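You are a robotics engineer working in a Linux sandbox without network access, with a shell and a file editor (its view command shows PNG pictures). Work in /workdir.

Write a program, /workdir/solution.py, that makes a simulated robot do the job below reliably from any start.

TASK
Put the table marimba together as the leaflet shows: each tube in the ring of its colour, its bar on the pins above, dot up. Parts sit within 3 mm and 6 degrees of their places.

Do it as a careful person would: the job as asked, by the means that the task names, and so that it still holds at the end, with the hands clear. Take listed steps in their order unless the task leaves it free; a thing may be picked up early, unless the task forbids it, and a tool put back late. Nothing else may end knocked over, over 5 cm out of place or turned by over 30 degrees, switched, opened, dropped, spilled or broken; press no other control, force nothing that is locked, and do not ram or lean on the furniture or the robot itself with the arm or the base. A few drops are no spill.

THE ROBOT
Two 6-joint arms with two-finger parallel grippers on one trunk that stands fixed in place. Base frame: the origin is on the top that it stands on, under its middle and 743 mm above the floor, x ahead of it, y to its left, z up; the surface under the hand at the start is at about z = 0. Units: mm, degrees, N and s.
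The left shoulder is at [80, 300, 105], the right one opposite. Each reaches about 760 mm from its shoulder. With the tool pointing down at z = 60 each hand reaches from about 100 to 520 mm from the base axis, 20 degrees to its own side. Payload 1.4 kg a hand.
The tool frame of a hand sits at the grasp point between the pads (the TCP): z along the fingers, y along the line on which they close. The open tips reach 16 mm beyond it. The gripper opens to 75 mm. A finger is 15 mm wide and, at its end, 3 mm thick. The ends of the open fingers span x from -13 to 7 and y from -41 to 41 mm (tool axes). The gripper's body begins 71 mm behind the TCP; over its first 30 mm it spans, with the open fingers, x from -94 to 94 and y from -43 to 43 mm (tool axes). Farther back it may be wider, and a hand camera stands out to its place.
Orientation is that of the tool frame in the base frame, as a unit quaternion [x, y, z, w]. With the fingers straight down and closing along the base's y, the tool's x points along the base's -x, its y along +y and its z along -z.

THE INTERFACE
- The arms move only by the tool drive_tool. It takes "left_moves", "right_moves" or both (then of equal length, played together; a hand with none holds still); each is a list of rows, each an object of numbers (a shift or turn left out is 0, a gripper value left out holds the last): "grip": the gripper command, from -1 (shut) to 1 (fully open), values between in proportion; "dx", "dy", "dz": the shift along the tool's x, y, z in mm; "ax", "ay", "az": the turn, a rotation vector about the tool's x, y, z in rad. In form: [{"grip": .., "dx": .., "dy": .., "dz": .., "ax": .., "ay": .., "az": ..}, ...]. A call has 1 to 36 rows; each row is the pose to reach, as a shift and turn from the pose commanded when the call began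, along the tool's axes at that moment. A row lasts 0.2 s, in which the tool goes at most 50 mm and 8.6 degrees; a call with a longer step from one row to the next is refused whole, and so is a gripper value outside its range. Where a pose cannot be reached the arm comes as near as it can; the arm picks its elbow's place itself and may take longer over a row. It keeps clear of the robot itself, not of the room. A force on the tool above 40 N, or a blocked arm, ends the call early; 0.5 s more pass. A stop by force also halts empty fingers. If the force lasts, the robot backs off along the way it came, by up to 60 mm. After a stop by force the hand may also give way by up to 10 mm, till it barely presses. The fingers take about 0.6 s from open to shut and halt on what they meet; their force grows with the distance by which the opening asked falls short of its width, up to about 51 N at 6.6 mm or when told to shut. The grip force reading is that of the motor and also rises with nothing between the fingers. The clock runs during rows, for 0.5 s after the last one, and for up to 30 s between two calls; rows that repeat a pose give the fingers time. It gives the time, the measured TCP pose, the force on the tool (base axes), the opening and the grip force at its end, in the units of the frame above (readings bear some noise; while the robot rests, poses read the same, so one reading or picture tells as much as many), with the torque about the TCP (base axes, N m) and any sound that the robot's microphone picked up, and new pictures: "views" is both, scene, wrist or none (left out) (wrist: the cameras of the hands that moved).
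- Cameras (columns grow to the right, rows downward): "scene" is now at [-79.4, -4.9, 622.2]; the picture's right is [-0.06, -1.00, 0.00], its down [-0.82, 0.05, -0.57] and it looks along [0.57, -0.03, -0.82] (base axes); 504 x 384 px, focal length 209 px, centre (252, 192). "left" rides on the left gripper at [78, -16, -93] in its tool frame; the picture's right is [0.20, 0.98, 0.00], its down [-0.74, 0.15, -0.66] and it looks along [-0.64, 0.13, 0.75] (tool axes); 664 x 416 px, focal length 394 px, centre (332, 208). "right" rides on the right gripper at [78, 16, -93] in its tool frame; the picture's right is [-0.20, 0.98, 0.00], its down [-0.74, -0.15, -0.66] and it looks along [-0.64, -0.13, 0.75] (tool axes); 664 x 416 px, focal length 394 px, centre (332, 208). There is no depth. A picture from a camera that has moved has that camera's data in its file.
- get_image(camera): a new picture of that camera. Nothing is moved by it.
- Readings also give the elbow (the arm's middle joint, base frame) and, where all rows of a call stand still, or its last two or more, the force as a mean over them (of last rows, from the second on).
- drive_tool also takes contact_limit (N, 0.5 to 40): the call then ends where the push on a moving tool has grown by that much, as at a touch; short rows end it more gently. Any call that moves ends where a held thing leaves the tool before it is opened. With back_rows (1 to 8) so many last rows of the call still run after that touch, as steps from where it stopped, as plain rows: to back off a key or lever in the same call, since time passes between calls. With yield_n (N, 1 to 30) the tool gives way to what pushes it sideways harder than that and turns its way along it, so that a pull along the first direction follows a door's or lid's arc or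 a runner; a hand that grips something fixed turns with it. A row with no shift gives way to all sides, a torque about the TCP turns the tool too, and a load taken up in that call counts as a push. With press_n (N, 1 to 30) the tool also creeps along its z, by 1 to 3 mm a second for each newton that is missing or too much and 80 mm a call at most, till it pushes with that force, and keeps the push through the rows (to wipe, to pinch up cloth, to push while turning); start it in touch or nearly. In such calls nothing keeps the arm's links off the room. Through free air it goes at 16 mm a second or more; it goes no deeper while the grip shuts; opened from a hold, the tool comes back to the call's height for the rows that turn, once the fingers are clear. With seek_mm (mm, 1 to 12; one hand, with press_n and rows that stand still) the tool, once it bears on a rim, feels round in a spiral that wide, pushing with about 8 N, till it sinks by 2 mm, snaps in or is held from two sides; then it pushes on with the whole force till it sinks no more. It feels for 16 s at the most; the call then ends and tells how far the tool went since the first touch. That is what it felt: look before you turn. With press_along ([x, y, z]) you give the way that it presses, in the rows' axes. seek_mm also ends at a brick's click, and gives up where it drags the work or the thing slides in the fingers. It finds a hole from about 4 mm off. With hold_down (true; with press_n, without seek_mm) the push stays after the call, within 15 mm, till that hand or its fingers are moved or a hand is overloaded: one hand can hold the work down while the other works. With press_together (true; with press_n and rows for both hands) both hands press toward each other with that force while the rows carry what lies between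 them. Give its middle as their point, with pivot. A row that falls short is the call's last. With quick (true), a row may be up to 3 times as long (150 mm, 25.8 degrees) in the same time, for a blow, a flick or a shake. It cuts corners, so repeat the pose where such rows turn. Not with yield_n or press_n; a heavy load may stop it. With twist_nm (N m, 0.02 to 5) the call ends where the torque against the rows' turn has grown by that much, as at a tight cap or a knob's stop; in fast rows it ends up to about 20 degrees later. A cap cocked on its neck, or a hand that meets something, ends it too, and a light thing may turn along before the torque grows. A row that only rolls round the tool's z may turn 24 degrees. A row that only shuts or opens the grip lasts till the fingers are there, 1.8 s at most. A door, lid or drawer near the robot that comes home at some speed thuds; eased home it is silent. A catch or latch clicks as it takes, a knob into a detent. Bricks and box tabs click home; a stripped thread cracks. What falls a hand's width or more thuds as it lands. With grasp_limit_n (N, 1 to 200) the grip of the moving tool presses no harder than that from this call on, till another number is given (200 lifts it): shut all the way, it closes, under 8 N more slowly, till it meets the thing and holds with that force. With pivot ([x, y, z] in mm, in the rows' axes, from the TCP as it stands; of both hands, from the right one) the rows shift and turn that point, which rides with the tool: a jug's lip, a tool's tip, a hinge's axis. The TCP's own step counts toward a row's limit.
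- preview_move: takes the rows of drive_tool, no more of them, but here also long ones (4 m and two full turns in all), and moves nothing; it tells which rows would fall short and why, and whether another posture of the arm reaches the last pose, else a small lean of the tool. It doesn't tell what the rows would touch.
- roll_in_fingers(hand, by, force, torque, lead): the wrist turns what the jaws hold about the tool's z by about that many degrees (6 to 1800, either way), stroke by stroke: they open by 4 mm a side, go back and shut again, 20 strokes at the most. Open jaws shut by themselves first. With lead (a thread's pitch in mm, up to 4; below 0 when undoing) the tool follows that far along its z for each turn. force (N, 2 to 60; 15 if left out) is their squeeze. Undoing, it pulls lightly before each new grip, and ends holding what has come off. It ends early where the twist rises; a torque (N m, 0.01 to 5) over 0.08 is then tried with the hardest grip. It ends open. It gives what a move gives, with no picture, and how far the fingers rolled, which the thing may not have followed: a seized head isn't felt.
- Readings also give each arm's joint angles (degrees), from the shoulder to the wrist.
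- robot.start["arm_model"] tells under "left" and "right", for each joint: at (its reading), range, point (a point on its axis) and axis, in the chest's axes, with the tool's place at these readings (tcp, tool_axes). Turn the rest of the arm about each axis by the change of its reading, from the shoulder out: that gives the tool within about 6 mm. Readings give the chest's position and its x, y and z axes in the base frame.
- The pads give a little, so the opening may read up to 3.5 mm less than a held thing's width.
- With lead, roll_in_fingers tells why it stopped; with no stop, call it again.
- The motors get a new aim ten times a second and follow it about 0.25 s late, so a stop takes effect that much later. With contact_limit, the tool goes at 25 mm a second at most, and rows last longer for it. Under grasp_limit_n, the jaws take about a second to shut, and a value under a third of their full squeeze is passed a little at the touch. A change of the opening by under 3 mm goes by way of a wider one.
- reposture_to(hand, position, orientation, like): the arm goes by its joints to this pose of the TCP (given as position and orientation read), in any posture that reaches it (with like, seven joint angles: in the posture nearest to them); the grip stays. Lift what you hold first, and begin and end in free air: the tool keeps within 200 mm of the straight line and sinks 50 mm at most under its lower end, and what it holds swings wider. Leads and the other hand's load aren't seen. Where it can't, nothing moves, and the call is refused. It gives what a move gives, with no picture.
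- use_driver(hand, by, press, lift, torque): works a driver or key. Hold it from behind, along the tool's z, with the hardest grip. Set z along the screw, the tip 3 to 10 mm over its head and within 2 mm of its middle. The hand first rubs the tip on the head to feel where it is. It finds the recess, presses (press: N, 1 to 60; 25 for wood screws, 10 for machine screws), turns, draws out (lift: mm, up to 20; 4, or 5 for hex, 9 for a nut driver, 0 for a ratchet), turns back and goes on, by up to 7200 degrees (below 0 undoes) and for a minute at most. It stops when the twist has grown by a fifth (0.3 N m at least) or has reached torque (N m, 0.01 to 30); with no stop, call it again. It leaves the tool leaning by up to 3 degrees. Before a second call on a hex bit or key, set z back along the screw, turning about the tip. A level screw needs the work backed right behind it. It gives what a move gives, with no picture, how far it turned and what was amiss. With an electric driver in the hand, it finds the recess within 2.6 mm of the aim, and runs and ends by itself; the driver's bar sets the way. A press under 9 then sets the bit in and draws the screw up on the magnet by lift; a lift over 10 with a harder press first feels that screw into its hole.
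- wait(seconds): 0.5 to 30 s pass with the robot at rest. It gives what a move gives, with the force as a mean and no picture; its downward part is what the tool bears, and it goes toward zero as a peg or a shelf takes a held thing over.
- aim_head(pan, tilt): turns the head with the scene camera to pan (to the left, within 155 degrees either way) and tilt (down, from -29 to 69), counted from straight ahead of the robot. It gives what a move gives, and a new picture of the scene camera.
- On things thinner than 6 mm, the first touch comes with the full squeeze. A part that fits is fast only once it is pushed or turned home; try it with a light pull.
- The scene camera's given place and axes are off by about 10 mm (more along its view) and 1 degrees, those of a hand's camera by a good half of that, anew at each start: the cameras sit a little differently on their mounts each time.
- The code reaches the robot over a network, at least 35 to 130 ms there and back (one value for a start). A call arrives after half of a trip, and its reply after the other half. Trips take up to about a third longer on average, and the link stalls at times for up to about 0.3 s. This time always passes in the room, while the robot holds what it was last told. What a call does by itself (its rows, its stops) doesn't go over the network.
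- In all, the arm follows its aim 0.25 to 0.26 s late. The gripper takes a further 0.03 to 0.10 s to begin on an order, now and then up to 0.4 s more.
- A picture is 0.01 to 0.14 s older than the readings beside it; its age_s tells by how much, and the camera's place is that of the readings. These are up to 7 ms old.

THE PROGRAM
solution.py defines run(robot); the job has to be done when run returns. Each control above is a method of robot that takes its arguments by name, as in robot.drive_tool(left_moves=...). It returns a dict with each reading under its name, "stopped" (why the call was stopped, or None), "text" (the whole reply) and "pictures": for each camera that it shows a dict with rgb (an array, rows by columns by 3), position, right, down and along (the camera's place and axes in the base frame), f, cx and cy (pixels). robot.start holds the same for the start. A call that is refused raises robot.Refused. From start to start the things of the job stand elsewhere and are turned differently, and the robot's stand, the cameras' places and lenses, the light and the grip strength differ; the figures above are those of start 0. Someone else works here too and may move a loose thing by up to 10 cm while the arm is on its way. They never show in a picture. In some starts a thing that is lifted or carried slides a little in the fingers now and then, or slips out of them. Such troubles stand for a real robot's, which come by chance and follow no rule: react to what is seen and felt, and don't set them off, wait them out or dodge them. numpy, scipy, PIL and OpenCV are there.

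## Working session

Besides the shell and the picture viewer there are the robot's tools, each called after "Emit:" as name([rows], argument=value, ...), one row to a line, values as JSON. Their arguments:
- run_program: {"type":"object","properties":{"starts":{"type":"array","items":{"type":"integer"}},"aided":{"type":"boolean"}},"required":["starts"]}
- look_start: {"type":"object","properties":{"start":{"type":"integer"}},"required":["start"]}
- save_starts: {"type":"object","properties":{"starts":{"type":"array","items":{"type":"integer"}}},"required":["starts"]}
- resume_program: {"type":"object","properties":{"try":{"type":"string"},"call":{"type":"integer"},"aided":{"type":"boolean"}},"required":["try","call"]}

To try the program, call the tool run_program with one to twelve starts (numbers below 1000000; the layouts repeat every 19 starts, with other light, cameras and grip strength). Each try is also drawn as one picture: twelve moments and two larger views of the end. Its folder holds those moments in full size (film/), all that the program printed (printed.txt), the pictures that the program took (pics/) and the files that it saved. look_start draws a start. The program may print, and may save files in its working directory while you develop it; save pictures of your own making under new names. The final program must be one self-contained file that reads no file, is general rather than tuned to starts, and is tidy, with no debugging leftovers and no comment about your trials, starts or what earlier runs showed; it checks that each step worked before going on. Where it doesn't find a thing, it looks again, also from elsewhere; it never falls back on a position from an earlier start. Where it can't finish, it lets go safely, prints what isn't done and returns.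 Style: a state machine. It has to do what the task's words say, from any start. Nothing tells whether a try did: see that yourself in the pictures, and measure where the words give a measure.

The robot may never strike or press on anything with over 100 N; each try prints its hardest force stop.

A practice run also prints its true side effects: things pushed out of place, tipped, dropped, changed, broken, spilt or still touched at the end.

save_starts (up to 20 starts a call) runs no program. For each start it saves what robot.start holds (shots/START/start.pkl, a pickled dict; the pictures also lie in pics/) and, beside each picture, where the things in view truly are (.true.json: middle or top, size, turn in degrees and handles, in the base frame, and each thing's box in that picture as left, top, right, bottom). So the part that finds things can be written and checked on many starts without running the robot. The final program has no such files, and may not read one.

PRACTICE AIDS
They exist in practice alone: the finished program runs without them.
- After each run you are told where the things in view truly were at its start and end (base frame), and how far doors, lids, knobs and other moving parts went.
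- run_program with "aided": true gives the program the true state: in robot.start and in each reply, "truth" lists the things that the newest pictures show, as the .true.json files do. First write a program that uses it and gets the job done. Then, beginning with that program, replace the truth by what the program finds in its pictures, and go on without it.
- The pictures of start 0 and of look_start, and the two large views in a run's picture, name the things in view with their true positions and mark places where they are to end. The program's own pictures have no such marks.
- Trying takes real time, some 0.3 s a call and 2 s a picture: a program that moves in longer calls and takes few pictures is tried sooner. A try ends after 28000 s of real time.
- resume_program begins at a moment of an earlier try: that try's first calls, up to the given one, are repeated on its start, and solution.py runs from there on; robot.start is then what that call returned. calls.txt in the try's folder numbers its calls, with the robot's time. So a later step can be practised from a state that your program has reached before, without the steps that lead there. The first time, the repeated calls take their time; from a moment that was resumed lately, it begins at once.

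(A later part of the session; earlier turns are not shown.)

```bash
cd /workdir; cat src/60_workplace.py src/55_plan.py src/50_arm.py
```

```text
# ---------------------------------------------------------------- keeping track of everything

View = namedtuple("View", "camera picture")


class Workplace:
    """The arms, the things and the table, as far as the pictures have shown them."""

    def __init__(self, robot):
        self.robot, self.belief = robot, Belief()
        self.arms = [Arm(robot, side, self.belief) for side in ("left", "right")]
        self.head = Body(self.belief)
        self.scene_camera = Body(self.belief, self.head, covariance=spread((8, 8, 14), 1.1))
        self.frame = Frame(self.belief)
        self.parts = [kind(self.belief, i) for kind in (Tube, Bar) for i in range(5)]
        self.things = [self.frame] + self.parts
        self.table, self.fences, self.scenes = Table(), None, []
        self.footholds = [(0, 0, 0)] + [arm.chain.foot for arm in self.arms]

    def other(self, arm):
        return self.arms[arm is self.arms[0]]

    def loose(self):
        """The parts that are not yet in the frame, in the leaflet's order."""
        return [part for part in self.parts if part not in self.frame.seated]

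    def solids(self, *but):
        return [solid for thing in self.things if thing not in but for solid in thing.obstacles()]

    def obstacles(self, arm, *but):
        """All that the arm has to keep clear of, with the other arm taken as parked."""
        other = self.other(arm)
        return MAST + HEAD + self.fences + arm_solids(other, other.PARKED) + self.solids(arm.load, *but)

    def hand_view(self, arm):
        picture = arm.picture()
        return View(arm.camera, picture.but(self.mask(arm.camera, picture, MAST + arm_solids(self.other(arm)))))

    def scene_view(self, pan, tilt):
        picture = Picture(self.robot.aim_head(pan=pan, tilt=tilt)["pictures"]["scene"])
        self.head.local = picture.told
        robot = MAST + [solid for arm in self.arms for solid in arm_solids(arm)]
        self.scenes.append(picture.but(self.mask(self.scene_camera, picture, robot)))
        return View(self.scene_camera, self.scenes[-1])

    @staticmethod
    def mask(camera, picture, solids, border=0):
        return picture.covered(inverse(camera.place()), [corners(solid) for solid in solids], border)

    def map_table(self):
        """Draws the table anew from the newest scene pictures."""
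        self.table = Table()
        for picture in self.scenes:
            self.head.local = picture.told
            self.add_to_map(View(self.scene_camera, picture))

    def add_to_map(self, view):
        """Enters what a view shows of the table, leaving out what is known to stand on it."""
        self.table.read(view.picture.but(self.mask(*view, self.solids(), 4)), view.camera.place())

    def prospects(self, points):
        """For points over the table and over the frame, how likely a lost part is to be there."""
        table, grid = self.table, self.table.GRID
        top = np.where(table.top(np.array(self.footholds)), 1, 0.1 * ~table.seen)
        reach = np.min([np.linalg.norm(grid - arm.chain.foot, axis=-1) for arm in self.arms], axis=0)
        fixed = MAST + self.fences + [solid for arm in self.arms for solid in arm_foot(arm)]
        free = (clearance(grid + 12 * Z, fixed + self.solids()) > 18) * np.clip((780 - reach) / 200, 0, 1)
        likely = np.where(table.seen, np.where(table.bare, 0.004, np.where(table.wooden, 1.0, 0.1)), 0.1)
        haunts = sum(np.exp(-0.5 * (np.linalg.norm((points - part.last_seen[:3, 3])[:, :2], axis=1) / 130) ** 2)
                     for part in self.parts if not part.found and part.last_seen is not None)
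        on_table = table.at(cv2.blur(likely * top * free, (3, 3)), points)
        return np.where(points[:, 2] > SHELF_Z, 8 * haunts, on_table * (1 + 20 * haunts))

    def shape(self, thing):
        """The thing's edges that nothing else hides, as a function of the eye."""
        others = moved(inverse(thing.place()), self.solids(thing))

        def visible(eye):
            model = thing.edges(eye)
            return chosen(model, ~hidden(eye, model.points + 2 * unit(eye - model.points), others, 0.5))
        return visible

    def track(self, view, thing, least=GOOD_FIT):
        """Fits the thing where it is expected or close by. True if it is there, None if too little shows to tell."""
        camera, picture = view
        T, _, covariance = self.belief.expect(camera, thing)
        shape = self.shape(thing)
        uv, _, weight, _ = picture.trace(shape(inverse(T)[:3, 3]), T)
        shown = picture.open_at(uv) & (weight > 0)
        if weight[shown].sum() < ENOUGH_EDGES:
            return None
        telling = shown.sum() > 0.3 * len(thing.edges(inverse(T)[:3, 3]).points)
        fit = picture.find(shape, T, covariance)
        change = to_twist(fit.pose @ inverse(T))
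        strained = change @ np.linalg.solve(covariance, change) > 25
        if telling and (strained or fit.quality < 0.88):
            loose = picture.find(shape, T, covariance + carried(T, thing.slack()))
            if loose.quality > least + 0.1 and loose.support > (0.95 if strained else 1.12) * fit.support:
                far = np.linalg.norm(loose.pose[:3, 3] - T[:3, 3]) > 25
                if far and thing.shows_its_colour(picture, loose.pose) is False:
                    return False
                thing.doubt(thing.slack())
                fit, strained = loose, False
        if strained or fit.quality < least or fit.support < ENOUGH_EDGES / 2:
            return False if telling else None
        if thing.parent is None and not thing.upright() and thing.shows_its_colour(picture, fit.pose) is False:
            return False
        self.belief.learn(camera, thing, fit)
        return True

    def track_load(self, view, part):
        """Fits a held part, which may have slid or swung between the pads."""
        held = part.local
        part.doubt(spread(0.15, 0.15))
        if self.track(view, part):
            return True
        for swing in (20, -20, 40, -40, 60, -60):
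            part.put(part.parent, pose(8 * Z) @ turned(Y, swing) @ pose(-8 * Z) @ held, part.slack())
            if self.track(view, part, SURE_FIT):
                return True
        part.put(part.parent, held, part.slack() / 4)
        return False

    def confirm(self, view, thing, guesses, least=SURE_FIT, parent=None, doubt=None):
        """Takes the best of the guesses at a lost thing for its pose, if its edges are there.

        Unless the doubt says otherwise, the thing rests on the table as guessed.
        """
        def assume(guess):
            thing.put(parent, guess, resting(guess, 25, 6) if doubt is None else doubt)

        before, fits = (thing.parent, thing.local), []
        for guess in guesses:
            assume(guess)
            T, _, covariance = self.belief.expect(view.camera, thing)
            fit = view.picture.refine(self.shape(thing), T, T, covariance, (9, 7, 5, 3, 2, 2))
            if fit.quality > least and fit.support > ENOUGH_EDGES and thing.shows_its_colour(view.picture, fit.pose):
                fits.append((fit, guess))
        thing.parent, thing.local = before
        if fits:
            fit, guess = max(fits, key=lambda pair: pair[0].quality ** 3 * pair[0].support)
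            assume(guess)
            self.belief.learn(view.camera, thing, fit)
            thing.found = True
            self.footholds.append(thing.place()[:3, 3])
        return thing.found

    def find_frame(self, view, least=GOOD_FIT):
        covered = [part.index for part in self.frame.seated if isinstance(part, Bar)]
        self.frame.lose()
        return self.confirm(view, self.frame, spot_frame(view.picture, view.camera.place(), covered), least)

    def find_parts(self, view):
        """Looks for the lost parts. One that was seen before may also be in its seat, or have fallen anywhere."""
        camera, table = view.camera.place(), view.picture.but(self.mask(*view, self.solids()))
        for spot, kind in ((spot_tubes, Tube), (spot_bars, Bar)):
            lost = [part for part in self.parts if isinstance(part, kind) and not part.found]
            spotted = list(spot(table, camera)) if lost else []
            for part in lost:
                guesses = [guess for index, guess in spotted if index == part.index]
                if part.last_seen is None:
                    self.confirm(view, part, guesses)
                elif not self.confirm(view, part, [part.seat], parent=self.frame, doubt=spread(4, 4)):
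                    guesses += [guess for guess in part.fallen(view.picture, table, camera)
                                if guess[2, 3] < 90 or clearance(guess[:3, 3], self.frame.obstacles()) < 55]
                    self.confirm(view, part, guesses, LOOSE_FIT, doubt=spread(10, 12))

    def scan(self, view):
        """Checks all that the picture shows, and looks in it for what is missing."""
        if self.track(view, self.frame) is False and not self.find_frame(view):
            raise Trouble("the frame is not where it was")
        for part in self.loose():
            free = part.found and part.parent in (None, self.frame)
            if free and self.well_seen(view, part) and self.track(view, part) is False:
                part.lose()
        self.find_parts(view)

    def well_seen(self, view, part):
        eye, points = view.camera.place()[:3, 3], part.place()[None, :3, 3]
        return (sharpness(view.camera.place(), view.picture, points)[0] > 0.3
                and not hidden(eye, points, self.solids(part), 10)[0])


# ---------------------------------------------------------------- planning

STAND_OFF, HOVER, DRAG_STEP = 70.0, 5.0, 20.0
GUARD_HEIGHT, GUARD_GAP = 45.0, 10.0
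HANDLE = (END_IN + END_OUT) / 2
FOOTPRINT = np.array([(x, y, 12) for x in np.linspace(-END_OUT, END_OUT, 12) for y in np.linspace(-END_HALF, END_HALF, 7)])
LANDMARKS = np.array([(seat_x(i), side * rail_y(seat_x(i)), RAIL_Z) for i in range(5) for side in (-1, 0, 1)])
MAST = [cylinder(0, 0, 0, 70, 58)] + moved(pose(30 * X) @ turned(Y, -19), [cylinder(0, 0, 0, 620, 27)])
HEAD = [cylinder(-165, 0, 570, 720, 110)]


def arm_foot(arm, plate=14.0):
    x, y, _ = arm.chain.foot
    return [cylinder(x, y, 0, 150, 45), box((x - 38, y - 102, 0), (x + 38, y + 102, plate))]


def arm_solids(arm, q=None):
    """Coarse solids around a whole arm, as it stands or in another posture."""
    centres, radii = arm_balls(arm, arm.q if q is None else q, 75.0)
    large = np.r_[np.flatnonzero(radii > 21), 0, len(FINGER_BALLS), len(FINGER_BALLS) - 1, 2 * len(FINGER_BALLS) - 1]
    sizes = np.maximum(radii[large] + 10, 35)
    return arm_foot(arm) + [cylinder(x, y, z - r, z + r, r) for (x, y, z), r in zip(centres[large], sizes)]


def hand_balls(arm, opening, load=None):
    finger = FINGER_BALLS + [0, opening / 2, 0, 0]
    held = [] if load is None else [np.c_[apply(load.local, load.balls[:, :3]), load.balls[:, 3]]]
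    return np.vstack([finger, finger * [1, -1, 1, 1], HAND_BALLS * [1, arm.chain.sign, 1, 1], *held])


def arm_balls(arm, q, opening, load=None):
    """Centres and radii of the balls that cover the arm and what it holds; those of the hand come first."""
    links = [arm.parent.local @ T for T in arm.chain.links(arm.true_angles(q))]
    groups = [(links[6], hand_balls(arm, opening, load))] + [(links[j], LINK_BALLS[j]) for j in (3, 2, 1)]
    return (np.concatenate([apply(T, balls[:, :3]) for T, balls in groups], axis=-2),
            np.concatenate([balls[:, 3] for _, balls in groups]))


def room_for(arm, q, obstacles, opening, load=None):
    """For each posture, the gaps to the nearest obstacle and to the table.

    The robot keeps its hands, where it reads them to be, well off its feet; that counts as an obstacle too.
    """
    centres, radii = arm_balls(arm, q, opening, load)
    gaps = (clearance(centres, obstacles, 90.0) - radii).min(axis=-1)
    as_read = apply(arm.chain.tool(q), hand_balls(arm, opening, load)[:, :3])
    guard = arm_foot(arm, GUARD_HEIGHT)
    feet = clearance(as_read, guard + moved(pose(-2 * arm.chain.foot[1] * Y), guard), 120.0) - radii[:-9] - GUARD_GAP
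    hand, sizes = centres[..., :-6, :], radii[:-6]
    upper_arm = np.linalg.norm(hand[..., None, :] - centres[..., None, -3:-1, :], axis=-1) - sizes[:, None] - 48
    gaps = np.minimum(gaps, np.minimum(feet.min(axis=-1), upper_arm.min(axis=(-1, -2))))
    return gaps, (hand[..., 2] - sizes).min(axis=-1)


def tilt_of(tool):
    return angle_between(tool[..., :3, 2], -Z)


def stretch_costs(arm, tools, obstacles, opening, least_gap=4.0, most_askew=0.25):
    """How awkward each sequence of tool poses (along the first axis) is; infinite where it can't be done."""
    costs = np.full(tools.shape[1:-2], np.inf)
    index = np.flatnonzero((tilt_of(tools[0]) < 67) & (np.abs(tools[0, ..., 2, 1]) < most_askew))
    tools = tools.reshape(len(tools), -1, 4, 4)[:, index]
    q = arm.solve(tools)
    margin = arm.chain.margin(q).min(axis=0)
    index, tools, q, margin = index[margin > 2], tools[:, margin > 2], q[:, margin > 2], margin[margin > 2]
    awkward = (tilt_of(tools[0]) / 27) ** 2 + 4 * np.clip(1 - margin / 10, 0, 1) ** 2
    if obstacles is not None and len(index):
        gap, height = (v.min(axis=0) for v in room_for(arm, q, obstacles, opening))
        crowding = 4 * np.clip(1 - gap / 25, 0, 1) ** 2 + ((q[0, :, 4] - 90) / 50) ** 2
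        awkward += np.where((gap > least_gap) & (height > 0), crowding, np.inf)
    costs.flat[index] = awkward
    return costs


def travel_cost(a, b):
    return np.linalg.norm((a - b) * (1, 1, 1, 0.6, 0.4, 0.3), axis=-1)


def sway(arm, q):
    """Degrees by which the load would lean in each posture."""
    return angle_between((arm.tool(q) @ arm.load.local)[..., :3, 2], Z) if arm.load else np.zeros(q.shape[:-1])


def raised(arm, tool, key, rise):
    """The posture with the tool higher, tipped outward about a point (tool axes) if need be; NaN if there is none."""
    point = apply(tool, key) + rise * Z
    axis = unit(np.cross(point - arm.chain.foot, Z))
    q = arm.solve(pose(point) @ turned(axis, np.arange(0, 40, 2.0)) @ pose(rise * Z - point) @ tool)
    possible = arm.chain.margin(q) > 1.5
    return q[possible.argmax()] if possible.any() else np.full(6, np.nan)


def sharpness(cameras, picture, points):
    """From 0 to 1, how well a hand's camera at each pose shows each point."""
    Q = apply(inverse(cameras), points)
    rays = cameras[..., None, :3, 3] - points
    distance = np.linalg.norm(rays, axis=-1)
    return (picture.open_at(picture.project(Q), 25) * (Q[..., 2] > 60) * np.clip((720 - distance) / 480, 0, 1)
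            * np.clip((rays[..., 2] / distance - 0.42) / 0.3, 0, 1))


def trail(start, end, heading, steps):
    """The frame's poses while one end board is led along a straight line and the other trails."""
    poses = [start]
    for _ in range(steps):
        handle = apply(poses[-1], end * HANDLE * X) + DRAG_STEP * turn(Z, heading)[:, 0]
        axis = end * unit(handle - apply(poses[-1], -end * HANDLE * X))
        poses.append(flat_pose(*(handle - end * HANDLE * axis), np.degrees(np.arctan2(axis[1], axis[0]))))
    return np.array(poses)


class Trouble(Exception):
    """A step that did not work out."""


def miss(T, goal, points):
    return np.linalg.norm((apply(T, points) - apply(goal, points)) * (1, 1, 0.5), axis=-1).max()


class Arm:
    """Drives one arm by joint postures and keeps what is known about its errors."""

    MOUNT_AXES = np.array([[0.2026, -0.7384, -0.6432], [0.9792, 0.1529, 0.1329], [0.0, -0.6568, 0.7540]])
    MOUNT_SPREAD = spread((3.6, 3.6, 6.3), 0.3)
    PARKED = np.array([-25.0, -30.0, 95.0, 75.0, 90.0, 0.0])
    OFFSETS, SAG, PLAY = np.array([1.0, 1.0, 1.0, 2.5, 2.5, 3.5]), np.array([0, 0.4, 0.5, 0.5, 0.3, 0]), 0.13

    def __init__(self, robot, side, belief):
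        self.robot, self.side, self.belief = robot, side, belief
        self.chain = Chain(robot.start, side)
        self.parent = Body(belief, covariance=carried(pose(self.chain.foot), spread((7, 7, 2), (0.5, 0.5, 0.01))))
        self.errors = np.zeros((3, 6))
        belief.enrol(self, np.diag(np.r_[self.OFFSETS, self.SAG, np.full(6, self.PLAY)] ** 2))
        s = self.chain.sign
        axes = Rotation.from_matrix(self.MOUNT_AXES * np.outer((1, s, 1), (s, 1, 1))).as_matrix()
        self.camera = Body(belief, self, pose((77.5, -16 * s, -93), axes), self.MOUNT_SPREAD)
        self.q = self.chain.posture(robot.start, side)
        self.aim, self.load, self.ways = self.q.copy(), None, []
        self.read(robot.start)

    def levers(self, q):
        """The arm of the hand's weight about each joint, in units of 400 mm."""
        links = self.chain.links(q)
        centre = apply(links[6], (-20, 0, -100))
        return np.stack([(np.cross(Z, centre - T[..., :3, 3]) * (T[..., :3, :3] @ axis)).sum(axis=-1) / 400
                         for T, axis in zip(links, self.chain.axes)], axis=-1)

    def true_angles(self, q):
        return q + self.errors[0] + self.errors[1] * self.levers(q) + self.errors[2]

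    def tool(self, q):
        """Where the tool truly is when the joints read q."""
        return self.parent.local @ self.chain.tool(self.true_angles(q))

    def solve(self, T):
        """The joint readings at which the tool truly is at T."""
        angles = self.chain.solve(inverse(self.parent.local) @ T)
        return 2 * angles - self.true_angles(angles - self.errors[0]) - self.errors[0]

    def place(self):
        return self.tool(self.q)

    def sensitivity(self):
        J = adjoint(self.parent.local) @ self.chain.jacobian(self.true_angles(self.q))
        return np.hstack([J, J * self.levers(self.q), J])

    def correct(self, change):
        self.errors += change.reshape(3, 6)

    def travel_to(self, q):
        """The gears' play is forgotten as the joints move on."""
        keep = np.exp(-np.linalg.norm(q - self.q) / 30 - 0.02)
        self.errors[2] *= keep
        self.belief.fade(slice(self.slot.stop - 6, self.slot.stop), keep, (1 - keep ** 2) * self.PLAY ** 2 * np.eye(6))
        self.q = q

    def read(self, reply):
        self.travel_to(self.chain.posture(reply, self.side))
        self.opening = reply[self.side + "_gripper_width"]
        self.force = np.array(reply[self.side + "_contact_force"])
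        self.shot = reply["pictures"].get(self.side)

    def friction(self, q):
        """Degrees by which each joint stops short of its aim."""
        return np.array([0.23, 0.1, 0.25, 0.35, 0.33, 0.38]) + np.abs(self.levers(q)) * [0, 0.5, 0.25, 0.3, 0, 0]

    def paced(self, postures, pace):
        """Rows' postures along a path, easing in and out."""
        path = densified(postures, 2.0)
        tools = self.chain.tool(path)
        steps = inverse(tools[:-1]) @ tools[1:]
        effort = np.max([np.linalg.norm(steps[:, :3, 3], axis=1) / 33,
                         np.degrees(Rotation.from_matrix(steps[:, :3, :3]).magnitude()) / 5.6,
                         np.abs(np.diff(path, axis=0)).max(axis=1) / 6], axis=0) / pace
        done = np.r_[0, np.cumsum(effort + 1e-9)]
        n = int(np.ceil(done[-1])) + 2
        speeds = np.minimum(np.minimum(np.arange(1, n + 1), np.arange(n, 0, -1)) / 2.5, 1)
        speeds = np.r_[speeds[:n // 2], np.ones(int(np.ceil(max(done[-1] - speeds.sum(), 0)))), speeds[n // 2:]]
        marks = np.cumsum(speeds) / speeds.sum() * done[-1]
        return np.stack([np.interp(marks, done, path[:, j]) for j in range(6)], axis=1)

    def drive(self, postures, opening=None, look=False, pace=1.0, touching=False):
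        """Moves through the postures as far as they exist, leading each joint by its friction."""
        postures = list(itertools.takewhile(lambda q: np.isfinite(q).all(), postures)) or [self.q]
        lead = np.clip(self.aim - self.q, -self.friction(self.q), self.friction(self.q))
        start = self.aim - lead
        goals = self.paced([start, *postures], pace)
        aims = []
        for goal, step, friction in zip(goals, np.diff(np.vstack([start, goals]), axis=0), self.friction(goals)):
            lead = np.clip(lead + step * friction / 0.12, -friction, friction)
            aims.append(goal + lead)
        aims.append(aims[-1])
        for k in range(0, len(aims), 36):
            self.send(aims[k:k + 36], opening, look and k + 36 >= len(aims))
        if not touching:
            self.aim = self.aim + (0.9 if np.abs(self.q - start).max() > 8 else 0.6) * (self.q - goals[-1])

    def send(self, aims, opening=None, look=False):
        """One call of the robot, whose rows count from the pose last commanded."""
        rows = []
        for step in inverse(self.chain.tool(self.aim)) @ self.chain.tool(np.array(aims)):
            values = np.r_[step[:3, 3], Rotation.from_matrix(step[:3, :3]).as_rotvec()]
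            rows.append(dict(zip(("dx", "dy", "dz", "ax", "ay", "az"), values.tolist())))
            if opening is not None:
                rows[-1]["grip"] = float(np.clip(opening / 37.5 - 1, -1, 1))
        reply = self.robot.drive_tool(**{self.side + "_moves": rows}, views="wrist" if look else "none")
        self.read(reply)
        self.aim = self.q.copy() if reply["stopped"] else np.array(aims[-1])
        if reply["stopped"]:
            raise Trouble(f"the {self.side} arm was stopped: {reply['stopped']}")

    def retrace(self):
        """Goes back along the last of its ways."""
        way = densified(self.ways.pop(), 2.5)
        self.drive(way[np.abs(way - self.q).max(axis=1).argmin()::-1])

    def line_to(self, T, **options):
        """Moves the tool straight to a pose."""
        start = self.place()
        twist = to_twist(inverse(start) @ T)
        postures = self.solve(np.array([start @ from_twist(twist * t) for t in (0.25, 0.5, 0.75, 1.0)]))
        if self.chain.margin(postures[-1]) < -1.5 or np.isnan(postures).any():
            raise Trouble("a pose is out of reach")
        self.drive(np.clip(postures, self.chain.low + 0.5, self.chain.high - 0.5), **options)

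    def settle(self, T, points, tolerance, tries=4):
        """Moves to a pose, and again until the points (tool axes) are there; heights count half."""
        for _ in range(tries):
            self.line_to(T)
            if miss(self.place(), T, points) < tolerance:
                break

    def holds(self):
        return self.load is not None and 6 < self.opening < self.load.width + 8

    def parked(self):
        return np.allclose(self.q, self.PARKED, atol=3)

    def set_opening(self, opening, look=False):
        self.send([self.aim] * 5, opening, look)

    def picture(self):
        """What the hand's camera shows now, blind where the fingers are."""
        if self.shot is None:
            self.shot = self.robot.get_image(camera=self.side)["pictures"][self.side]
        picture = Picture(self.shot)
        return picture.but(picture.covered(inverse(self.camera.local), hand_hulls(self.opening)))

    def outlook(self):
        """A picture that is blind wherever the hand and its load are in the way."""
        picture = Picture(self.robot.start["pictures"][self.side])
        held = moved(self.load.local, self.load.solids) if self.load else []
        hulls = hand_hulls(self.opening if self.load else 75) + [corners(solid) for solid in held]
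        return picture.but(picture.covered(inverse(self.camera.local), hulls, 14))

    def fit_fingers(self, picture):
        """Learns how the camera sits on the hand from the outline of the open fingers."""
        T, _, covariance = self.belief.expect(self.camera, self)
        model = finger_edges(self.opening)
        picture.blind[:] = 0
        brightness = np.linalg.norm(picture.lab - FINGER_GREY * LAB_WEIGHTS, axis=2)
        first = picture.but(lab=2 * np.clip(brightness, 6, 18)[..., None] * X).search(model, T, 2 * covariance, 300)
        fit = picture.refine(lambda eye: model._replace(step=0 * model.step), first, T, covariance)
        if fit.quality > 0.8:
            self.belief.learn(self.camera, self, fit)
        return fit.quality > 0.8
```

```bash
cd /workdir; cat src/35_detect.py; cat dev/d7.py dev/dv.py dev/sn.py dev/t14.py dev/e12.py dev/log.py
```

```text
# ---------------------------------------------------------------- finding things anywhere in a picture

# A tint is (log red/green, log blue/green), which light and shade leave much as it is.
PAINT_TINTS = np.array([[1.03, -0.15], [0.68, -0.70], [0.20, -1.0], [-0.68, -0.43], [-0.48, 0.52]])
CREAM_TINT, BAMBOO_TINT, ROSEWOOD_TINT = np.array([[0.12, -0.35], [0.14, -0.45], [0.55, -0.48]])


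def tints(rgb):
    """The tint and, as a third value, the log of the brightness."""
    r, g, b = np.moveaxis(np.log(np.asarray(rgb, np.float32) + 8), -1, 0)
    return np.stack([r - g, b - g, (r + g + b) / 3], axis=-1)


def likeness(colours, tint, width):
    return np.exp(-0.5 * ((colours[..., :2] - tint) ** 2).sum(axis=-1) / width ** 2)


def woodiness(colours):
    return np.clip((colours[..., 0] - colours[..., 1] - 0.25) / 0.35, 0, 1) * (colours[..., 0] > 0.15)


def paints(colours):
    """How much each colour is like each of the five paints in hue, which glare leaves as it is."""
    hues = [np.degrees(np.arctan2(c[..., 1], c[..., 0])) for c in (colours[..., None, :], PAINT_TINTS)]
    strength = np.clip(np.hypot(colours[..., :1], colours[..., 1:2]) / np.hypot(*PAINT_TINTS.T) * 2.5 - 0.5, 0, 1)
    return strength * np.exp(-0.5 * (wrap(hues[0] - hues[1]) / (12, 12, 13, 22, 28)) ** 2)


def paint_at(picture, T, points):
    """The index of the paint that most of the points show, or None."""
    uv = picture.project(apply(T, points))
    u, v = np.round(uv[picture.open_at(uv)]).astype(int).T
    votes = paints(tints(picture.rgb[v, u])).sum(axis=0)
    return int(votes.argmax()) if votes.max() > 0.3 * len(u) > 0 else None


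class Overhead:
    """A picture redrawn as if seen from straight above, true to scale at one height."""

    def __init__(self, picture, camera, z, step=2.0):
        self.eye, self.step = camera[:3, 3], step
        reach = np.clip(1.9 * (self.eye[2] - z), 50, 850)
        span = np.arange(-reach, reach, step)
        x, y = np.meshgrid(self.eye[0] + span, self.eye[1] + span, indexing="ij")
        points = np.dstack([x, y, np.full_like(x, z)])
        Q = apply(inverse(camera), points)
        uv = picture.project(Q).astype(np.float32)
        seen = picture.open_at(uv) & (Q[..., 2] > 30) & (np.hypot(*np.meshgrid(span, span)) < reach)
        left, top, width, height = cv2.boundingRect(seen.astype(np.uint8))
        crop = np.s_[top:top + max(height, 2), left:left + max(width, 2)]
        self.points, self.seen = points[crop], seen[crop].astype(np.float32)
        self.colours = cv2.remap(tints(picture.rgb), uv[crop], None, cv2.INTER_LINEAR)

    def ring(self, inner, outer, values=None):
        """Around each place, the mean colour or value between two radii; zero where most is unseen."""
        values = self.colours if values is None else values[..., None].astype(np.float32)
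        span = self.step * np.arange(-int(outer / self.step) - 1, int(outer / self.step) + 2)
        radius = np.hypot(*np.meshgrid(span, span))
        kernel = np.clip(np.minimum(radius - inner, outer - radius) / self.step + 0.5, 0, 1)
        sums = cv2.filter2D(np.dstack([values * self.seen[..., None], self.seen]), -1, kernel / kernel.sum(),
                            borderType=cv2.BORDER_CONSTANT)
        return np.squeeze(sums[..., :-1] / np.maximum(sums[..., -1:], 0.1) * (sums[..., -1:] > 0.55))

    def cell(self, point):
        return tuple(np.round((point - self.points[0, 0])[:2] / self.step).astype(int))

    def at(self, values, xy):
        """The values at places on the plane; zero outside."""
        index = ((xy[..., :2] - self.points[0, 0, :2]) / self.step).astype(np.float32)
        flat = index.reshape(len(index), -1, 2)
        return cv2.remap(values.astype(np.float32), flat[..., 1], flat[..., 0], cv2.INTER_LINEAR).reshape(xy.shape[:-1])

    def peaks(self, score, least, most=8):
        """The places of the best local maxima."""
        size = int(20 / self.step) | 1
        score = score.astype(np.float32)
        i, j = np.nonzero((score >= cv2.dilate(score, np.ones((size, size), np.uint8))) & (score > least))
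        order = np.argsort(-score[i, j])[:most]
        return self.points[i[order], j[order]]

    def raised(self, point, z):
        """Where the ray through a place on the plane meets another height."""
        return self.eye + (point - self.eye) * (z - self.eye[2]) / (point[2] - self.eye[2])


def spot_tubes(picture, camera):
    """Guesses (colour index, pose) at standing tubes: a pale rim around a dark bore."""
    view = Overhead(picture, camera, np.mean(TUBE_LENGTHS))
    bore, rim = view.ring(-2, 9), view.ring(12, 14.5)
    score = np.clip(rim[..., 2] - bore[..., 2], 0, 1) * (bore[..., 2] > 0) * likeness(rim, CREAM_TINT, 0.3)
    for point in view.peaks(score, 0.25):
        for i, length in enumerate(TUBE_LENGTHS):
            T = pose(view.raised(point, length))
            if paint_at(picture, inverse(camera) @ T, collar_swatch(view.eye - T[:3, 3])) == i:
                yield i, T


def tube_probes(length):
    """Points in and around a tube that is seen from its x side, with weights for bamboo and for paint there."""
    across = ((-19, -0.5), (-11, 0.35), (0, 0.3), (11, 0.35), (19, -0.5))
    probes = [(0, y, z, weight / 6, 0) for z in np.linspace(4 - length, -20, 6) for y, weight in across]
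    probes += [(x, 0, -length - 9, -0.1, 0) for x in (-10, 10)] + [(0, y, -7, 0, -0.1) for y in (-23, 23)]
    probes += [(*point, -0.06, 0.1) for point in turn(Z, np.arange(-60, 61, 30.0)) @ (COLLAR_RADIUS, 0, -7)]
    return np.split(np.array(probes), [3], axis=1)


def spot_fallen_tubes(picture, camera, i, z):
    """Guesses at a tube that lies or leans at about that height: a strip of bamboo with its paint at one end.

    From each patch of bamboo, random steps of shrinking size improve the pixel, height, heading and slope.
    """
    def poses(states):
        rays = np.c_[(states[:, :2] - picture.centre) / picture.f, np.ones(len(states))] @ camera[:3, :3].T
        middles = camera[:3, 3] + rays * (states[:, 2:3] - camera[2, 3]) / np.minimum(rays[:, 2:], -0.2)
        axes = (turn(Z, states[:, 3]) @ turn(Y, states[:, 4]))[..., 0]
        sides = unit(np.cross(rays, axes))
        return pose(middles + axes * TUBE_LENGTHS[i] / 2, np.stack([np.cross(sides, axes), sides, axes], axis=-1))

    colours, rng = tints(cv2.GaussianBlur(picture.rgb, (0, 0), 1.0)), np.random.default_rng(0)
    bamboo = likeness(colours, BAMBOO_TINT, 0.16)
    maps = np.dstack([bamboo, paints(colours)[..., i] * (1 - bamboo)]) - 0.4
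    maps = (maps * (picture.blind == 0)[..., None]).astype(np.float32)
    points, weights = tube_probes(TUBE_LENGTHS[i])
    patches = cv2.GaussianBlur(maps[..., 0], (0, 0), 9)
    v, u = np.nonzero((patches >= cv2.dilate(patches, np.ones((41, 41), np.uint8))) & (patches > 0.1))
    for k in np.argsort(-patches[v, u])[:7]:
        states = np.array([(u[k], v[k], z, yaw, slope) for yaw in range(0, 360, 45) for slope in (-25, 0, 25)], float)
        for size in 0.72 ** np.arange(9):
            trials = states[:, None] + size * rng.normal(size=(len(states), 50, 5)) * (20, 20, 7, 20, 3)
            trials[:, 0] = states
            uv = picture.project(apply(inverse(camera) @ poses(trials.reshape(-1, 5)), points)).astype(np.float32)
            scores = (cv2.remap(maps, uv, None, cv2.INTER_LINEAR) * weights).sum(axis=(1, 2)).reshape(len(states), -1)
            states, scores = trials[np.arange(len(states)), scores.argmax(axis=1)], scores.max(axis=1)
        yield from poses(states[(scores > 0.55) & (scores >= np.sort(scores)[-8])])


def spot_bars(picture, camera, z=BAR_THICK):
    """Guesses (colour index, pose) at bars that lie dot up: a disc of paint on a strip of wood."""
    view = Overhead(picture, camera, z)
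    wood = woodiness(view.colours) * view.seen
    dot, around = view.ring(-2, 9), view.ring(14, 16.5)
    squares = (view.colours ** 2).sum(axis=-1)
    mottled = view.ring(-2, 9, squares) + view.ring(14, 16.5, squares) - (dot ** 2 + around ** 2).sum(axis=-1)
    contrast = ((dot - around) ** 2).sum(axis=-1)
    score = contrast / (contrast + np.abs(mottled) + 0.03) * view.ring(14, 16.5, wood) ** 2 * paints(dot).max(axis=-1)
    strip = np.array([(x, y, 0) for x in np.arange(-72, 73, 6.0) for y in (-27, -21, -15, -9, 9, 15, 21, 27)])
    for point in view.peaks(score * likeness(around, ROSEWOOD_TINT, 0.4), 0.15, 10):
        trials = flat_pose(*point, np.arange(0, 180, 2.0))
        agreement = view.at(wood - view.seen / 2, apply(trials, strip)) @ np.sign(BAR_HALF - np.abs(strip[:, 1]))
        T = trials[agreement.argmax()]
        yield paint_at(picture, inverse(camera) @ T, DOT_SWATCH), T


def spot_frame(picture, camera, covered):
    """Guesses at the frame's pose: the row of coloured rings, or dots at the covered seats, on wood."""
    view, upper = (Overhead(picture, camera, z, 3.0) for z in (SHELF_Z, RAIL_Z + BAR_THICK))
    marks = []
    for i, tint in enumerate(PAINT_TINTS):
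        plane, inner, outer = (upper, -3, DOT_RADIUS) if i in covered else (view, RING_IN, RING_OUT)
        paint = likeness(plane.colours, tint, 0.25)
        mark = np.clip(plane.ring(inner, outer, paint) - plane.ring(outer + 3, outer + 9, paint), 0, 0.4)
        marks.append(plane.at(cv2.dilate(mark, np.ones((3, 3), np.uint8)), view.points))
    wood = view.ring(-3, 45, woodiness(view.colours))
    marks = [((np.sqrt(mark) + 0.15) * wood).astype(np.float32) for mark in marks]
    best, best_yaw = np.zeros_like(wood), np.zeros_like(wood)
    for yaw in np.arange(0, 360, 3.0):
        shift = -turn(Z, yaw)[1::-1, 0] / view.step
        score = sum(cv2.warpAffine(mark, np.c_[np.eye(2), seat_x(i) * shift], mark.shape[::-1], flags=cv2.INTER_NEAREST)
                    for i, mark in enumerate(marks))
        best_yaw[score > best] = yaw
        best = np.maximum(best, score)
    for point in view.peaks(best, 1.0, 3):
        yield flat_pose(point[0], point[1], 0, best_yaw[view.cell(point)])


def spot_strips(picture, camera, z, length, width):
    """Poses on the table, x along the strip, at which something of that size stands out from the table's blue."""
    view = Overhead(picture, camera, z, 3.0)
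    wood = (np.clip((view.colours[..., 0] - view.colours[..., 1]) / 0.3, -0.5, 0.5) * view.seen).astype(np.float32)
    span = view.step * np.arange(-int(length / 6) - 6, int(length / 6) + 7)
    grid = np.dstack(np.meshgrid(span, span, indexing="ij"))
    yaws, scores = np.arange(0, 180, 6.0), []
    for yaw in yaws:
        along, across = np.moveaxis(np.abs(grid @ turn(Z, yaw)[:2, :2]) - (length / 2, width / 2), -1, 0)
        inside, beside = (along < 0) & (across < 0), (along < 0) & (np.abs(across - 10) < 6)
        kernel = inside / inside.sum() - beside / beside.sum()
        scores.append(cv2.filter2D(wood, -1, kernel, borderType=cv2.BORDER_CONSTANT))
    best, best_yaw = np.max(scores, axis=0), yaws[np.argmax(scores, axis=0)]
    for point in view.peaks(best, 0.55, 6):
        yield flat_pose(point[0], point[1], 0, best_yaw[view.cell(point)])
from d4 import *
res={}
for n,d in enumerate(drops('02[38]*')):
    out=[]; t=time.time()
    for k,v in enumerate(d['views']):
        w,view,part=scene(d,v); st={}; learn=w.belief.learn
        def l2(c,th,f): st[th]=f; learn(c,th,f)
        w.belief.learn=l2; w.find_parts(view)
        if part.found:
            P=part.place(); f=st[part]; e=np.linalg.norm(middle(part,P)-d['truth']['centre']); out.append('q%.2f s%3.0f e%3.0f t%3.0f'%(f.quality,f.support,e,angle_between(P[:3,2],Z)))
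            if e<15 and f.support>res.get(n,(0,))[0]: res[n]=(f.support,P,k)
        else: out.append(f'  v{shown(d,v):.1f}'.ljust(20))
    print(f"{n:2d} {d['name']:11s} z{d['truth']['centre'][2]:4.0f} t{d['truth']['tilt']:3d}",'|',' | '.join(out),f'{(time.time()-t)/3:.1f}s')
pickle.dump(res,open('/tmp/found.pkl','wb'))
from lib import *
def drops(pat):
    for f in sorted(glob.glob(f'/workdir/runs/{pat}/drops.pkl')):
        for d in pickle.load(open(f,'rb')): d['run']=f.split('/')[3]; yield d
if __name__=='__main__':
    ims=[]
    for d in drops(sys.argv[1]):
        c=np.array(d['truth']['centre'],float); best=None
        for v in d['views']:
            p=Picture(v['shot']); Q=apply(inverse(v['cam']),c); u=p.project(Q); m=min(u.min(),(p.size-u).min())
            if best is None or m>best[0]: best=(m,p,u)
        _,p,u=best; u=np.clip(u,0,p.size-1).astype(int); im=np.pad(p.rgb[:,:,::-1],((130,130),(130,130),(0,0)))[u[1]:u[1]+260,u[0]:u[0]+260].copy()
        ims.append(label(im,f"{d['run'][9:]} {d['name']} z{c[2]:.0f} t{d['truth']['tilt']}"))
    sheet(ims,5)
from lib import *
def restore(run):
    d=pickle.load(open(f'/tmp/snap_{run}.pkl','rb')); job=Job(type('R',(),dict(start=d['start']))); w=job.work
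    for t in w.things:
        if t.name in d['known']: t.local=d['known'][t.name]; t.found=True
    for p in w.parts:
        if p.name in d['seated']: p.put(w.frame,p.seat,spread(1,1)); w.frame.seated.append(p)
    w.fences=[Solid(*s) for s in d['fences']]; w.footholds=d['footholds']
    for k,v in d['table'].items(): setattr(w.table,k,v)
    for a,(q,e,p,c) in zip(w.arms,d['arms']): a.q=a.PARKED.copy(); a.errors=e; a.parent.local=p; a.camera.local=c; a.opening=75.
    return job,w,d
from sn import *
job,w,d=restore('032_start17'); part=w.parts[1]; P=job.planner
print(inverse(w.frame.place())@part.place())
for arm in w.arms:
  for grasps,width in part.last_resorts():
    at=part.place()@grasps; q=arm.solve(at); ok=(arm.chain.margin(q)>2)&(tilt_of(at)<67)
    gap,h=room_for(arm,q[ok],w.obstacles(arm,part),width+9); o=np.argsort(-gap)[:4]
    print(arm.side,ok.sum(),gap[o].round(1),[apply(inverse(w.frame.place()),T[:3,3]).round().tolist() for T in at[ok][o]],tilt_of(at[ok][o]).round())
job,w,d=restore('032_start2'); arm=w.arms[0]; q=np.array([5.3,-22.7,138.4,74.2,84.3,-49.2]); c,r=arm_balls(arm,q,50.); L=arm.chain.links(q)
print(arm.chain.foot,L[1][:3,3])
for z in (0,65,130): g=np.linalg.norm(c-apply(L[1],z*Z),axis=1)-r; print(z,g[:38].argmin(),g[:38].min())
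g=clearance(c,arm_foot(arm)[:1],200.)-r; print(g[:38].argmin(),g[:38].min(),c[37])

def run(robot):
    rec=_Rec(robot); job=Job(rec); _instrument(job,rec); w=job.work; rng=np.random.default_rng(int(abs(robot.start['left_position'][0])*1000)+1)
    todo={p:rng.uniform(0.15,1.0) for p in w.parts if rng.random()<0.45}
    for arm in w.arms:
        def mk(arm,send):
            def s2(aims,opening=None,look=False):
                if arm.load in todo and len(aims)>10 and opening is None:
                    k=int(todo.pop(arm.load)*len(aims)); aims=aims[:k+4]; rows=[]
                    for i,step in enumerate(inverse(arm.chain.tool(arm.aim))@arm.chain.tool(np.array(aims))):
                        rows.append(dict(zip(("dx","dy","dz","ax","ay","az"),np.r_[step[:3,3],Rotation.from_matrix(step[:3,:3]).as_rotvec()].tolist())))
                        if i>=min(k,len(aims)-1): rows[-1]['grip']=0.1
                    r=rec.drive_tool(**{arm.side+'_moves':rows}); arm.read(r); arm.aim=np.array(aims[-1]) if not r['stopped'] else arm.q.copy()
                    send([arm.aim]*5,41); send([arm.aim]*5,0)
                    raise Trouble('FORCED '+arm.load.name)
                return send(aims,opening,look)
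            return s2
        arm.send=mk(arm,arm.send)
    try: job.run()
    except Exception:
        _say(_tb.format_exc()); _print(_tb.format_exc()[-900:])
    finally:
        open('trace.txt','w').write('\n'.join(_LINES)+'\n'); _pk.dump((robot.start,rec.log),open('log.pkl','wb'))


import pickle as _pk, time as _tm, traceback as _tb
class _Rec:
    def __init__(s, robot):
        s.r=robot; s.start=robot.start; s.Refused=robot.Refused; s.log=[]; s.truth={t['name']:t for t in robot.start.get('truth',[])}; s.t=0; s.fresh=set()
    def __getattr__(s,name):
        def call(**kw):
            try: r=getattr(s.r,name)(**kw)
            except s.r.Refused as e:
                s.log.append((name,kw,str(e))); raise
            s.log.append((name,kw,{**r,'pictures':{c:{k:v for k,v in p.items() if k!='rgb'} for c,p in r['pictures'].items()}}))
            if r['pictures']:
                s.truth.update({t['name']:t for t in r.get('truth',[])}); s.fresh={t['name'] for t in r.get('truth',[])}
            s.t=r.get('time',s.t); s.last=r
            return r
        return call
def _tname(th): return 'marimba frame' if isinstance(th,Frame) else COLOURS[th.index]+('-collared tube' if isinstance(th,Tube) else '-dotted bar')
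_LINES=[]
_print=print
def _say(*a): _LINES.append(' '.join(map(str,a)))
def _instrument(job,rec):
    def where(): return f'[{len(rec.log)} {rec.t:.0f}s]'
    def wrapstate(name):
        f=getattr(Job,name)
        def g():
            t=_tm.process_time(); _say(where(),name, *(describe() if name in('fetch',) else ()))
            try: return f(job)
            finally:
                if _tm.process_time()-t>15: _say(f'      cpu {_tm.process_time()-t:.0f}')
        g.__name__=name; setattr(job,name,g)
    def describe():
        e=job.errand; return (e.part.name,e.arm.side,f'cost {e.cost:.1f} pitch {angle_between(e.grasp[:3,2],-Z):.0f}', 'seat' if e.spot is None else f'spot {e.spot[:2,3].round()}')
    for n in 'wake survey calibrate search choose drag_frame fetch set_down seat verify inspect recover rescue right_up'.split():
        if hasattr(Job,n): wrapstate(n)
    w=job.work; tr=w.track; cf=w.confirm
    def err(th):
        t=rec.truth.get(_tname(th))
        if not t: return ''
        c=apply(th.place(),(0,0,81 if th is w.frame else -(TUBE_LENGTHS[th.index] if isinstance(th,Tube) else 15)/2)); d=c-t['centre']
        y='' if isinstance(th,Tube) else f" yaw {wrap(yaw_of(th.place())-t['yaw']-(0 if th is w.frame else 90),180):.1f}"
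        return f"err {d.round(1)}{y}"
    learn=w.belief.learn; st={}
    def l2(cam,th,fit): st['fit']=fit; return learn(cam,th,fit)
    w.belief.learn=l2
    def track(view,th,*a,**k):
        st.clear(); r=tr(view,th,*a,**k); f=st.get('fit')
        if r is not None or th is w.frame: _say('    ',where(),'track',th.name,r,f'q {f.quality:.2f} s {f.support:.0f}' if f else '',err(th))
        return r
    def confirm(view,th,*a,**k):
        st.clear(); r=cf(view,th,*a,**k); f=st.get('fit')
        if r: _say('    ',where(),'FOUND',th.name,f'q {f.quality:.2f} s {f.support:.0f}' if f else '',err(th))
        return r
    tl=w.track_load
    def track_load(view,part):
        b=part.local; r=tl(view,part); d=np.linalg.norm(apply(part.local,(0,0,-7))-apply(b,(0,0,-7))); a=angle_between(part.local[:3,2],b[:3,2])
        if d>3 or a>3 or not r: _say('!!',where(),f'SLID {part.name} {d:.1f} mm {a:.1f} deg',r); _print(f'slid {part.name} {d:.0f}mm {a:.0f}deg',r)
        return r
    w.track=track; w.confirm=confirm; w.track_load=track_load
    g=globals()
    def p(*a):
        _say('!!',where(),*a)
        if 'is in place' not in a[0]: _print(where(),' '.join(a).replace('; the commanded pose is now the measured one','').replace('the held thing left the tool','DROP')[:130])
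    g['print']=p
def run(robot):
    rec=_Rec(robot); job=Job(rec); _instrument(job,rec)
    try: job.run()
    except Exception:
        _say(_tb.format_exc()); _print(_tb.format_exc()[-900:])
    finally:
        open('trace.txt','w').write('\n'.join(_LINES)+'\n'); _pk.dump((robot.start,rec.log),open('log.pkl','wb'))
```

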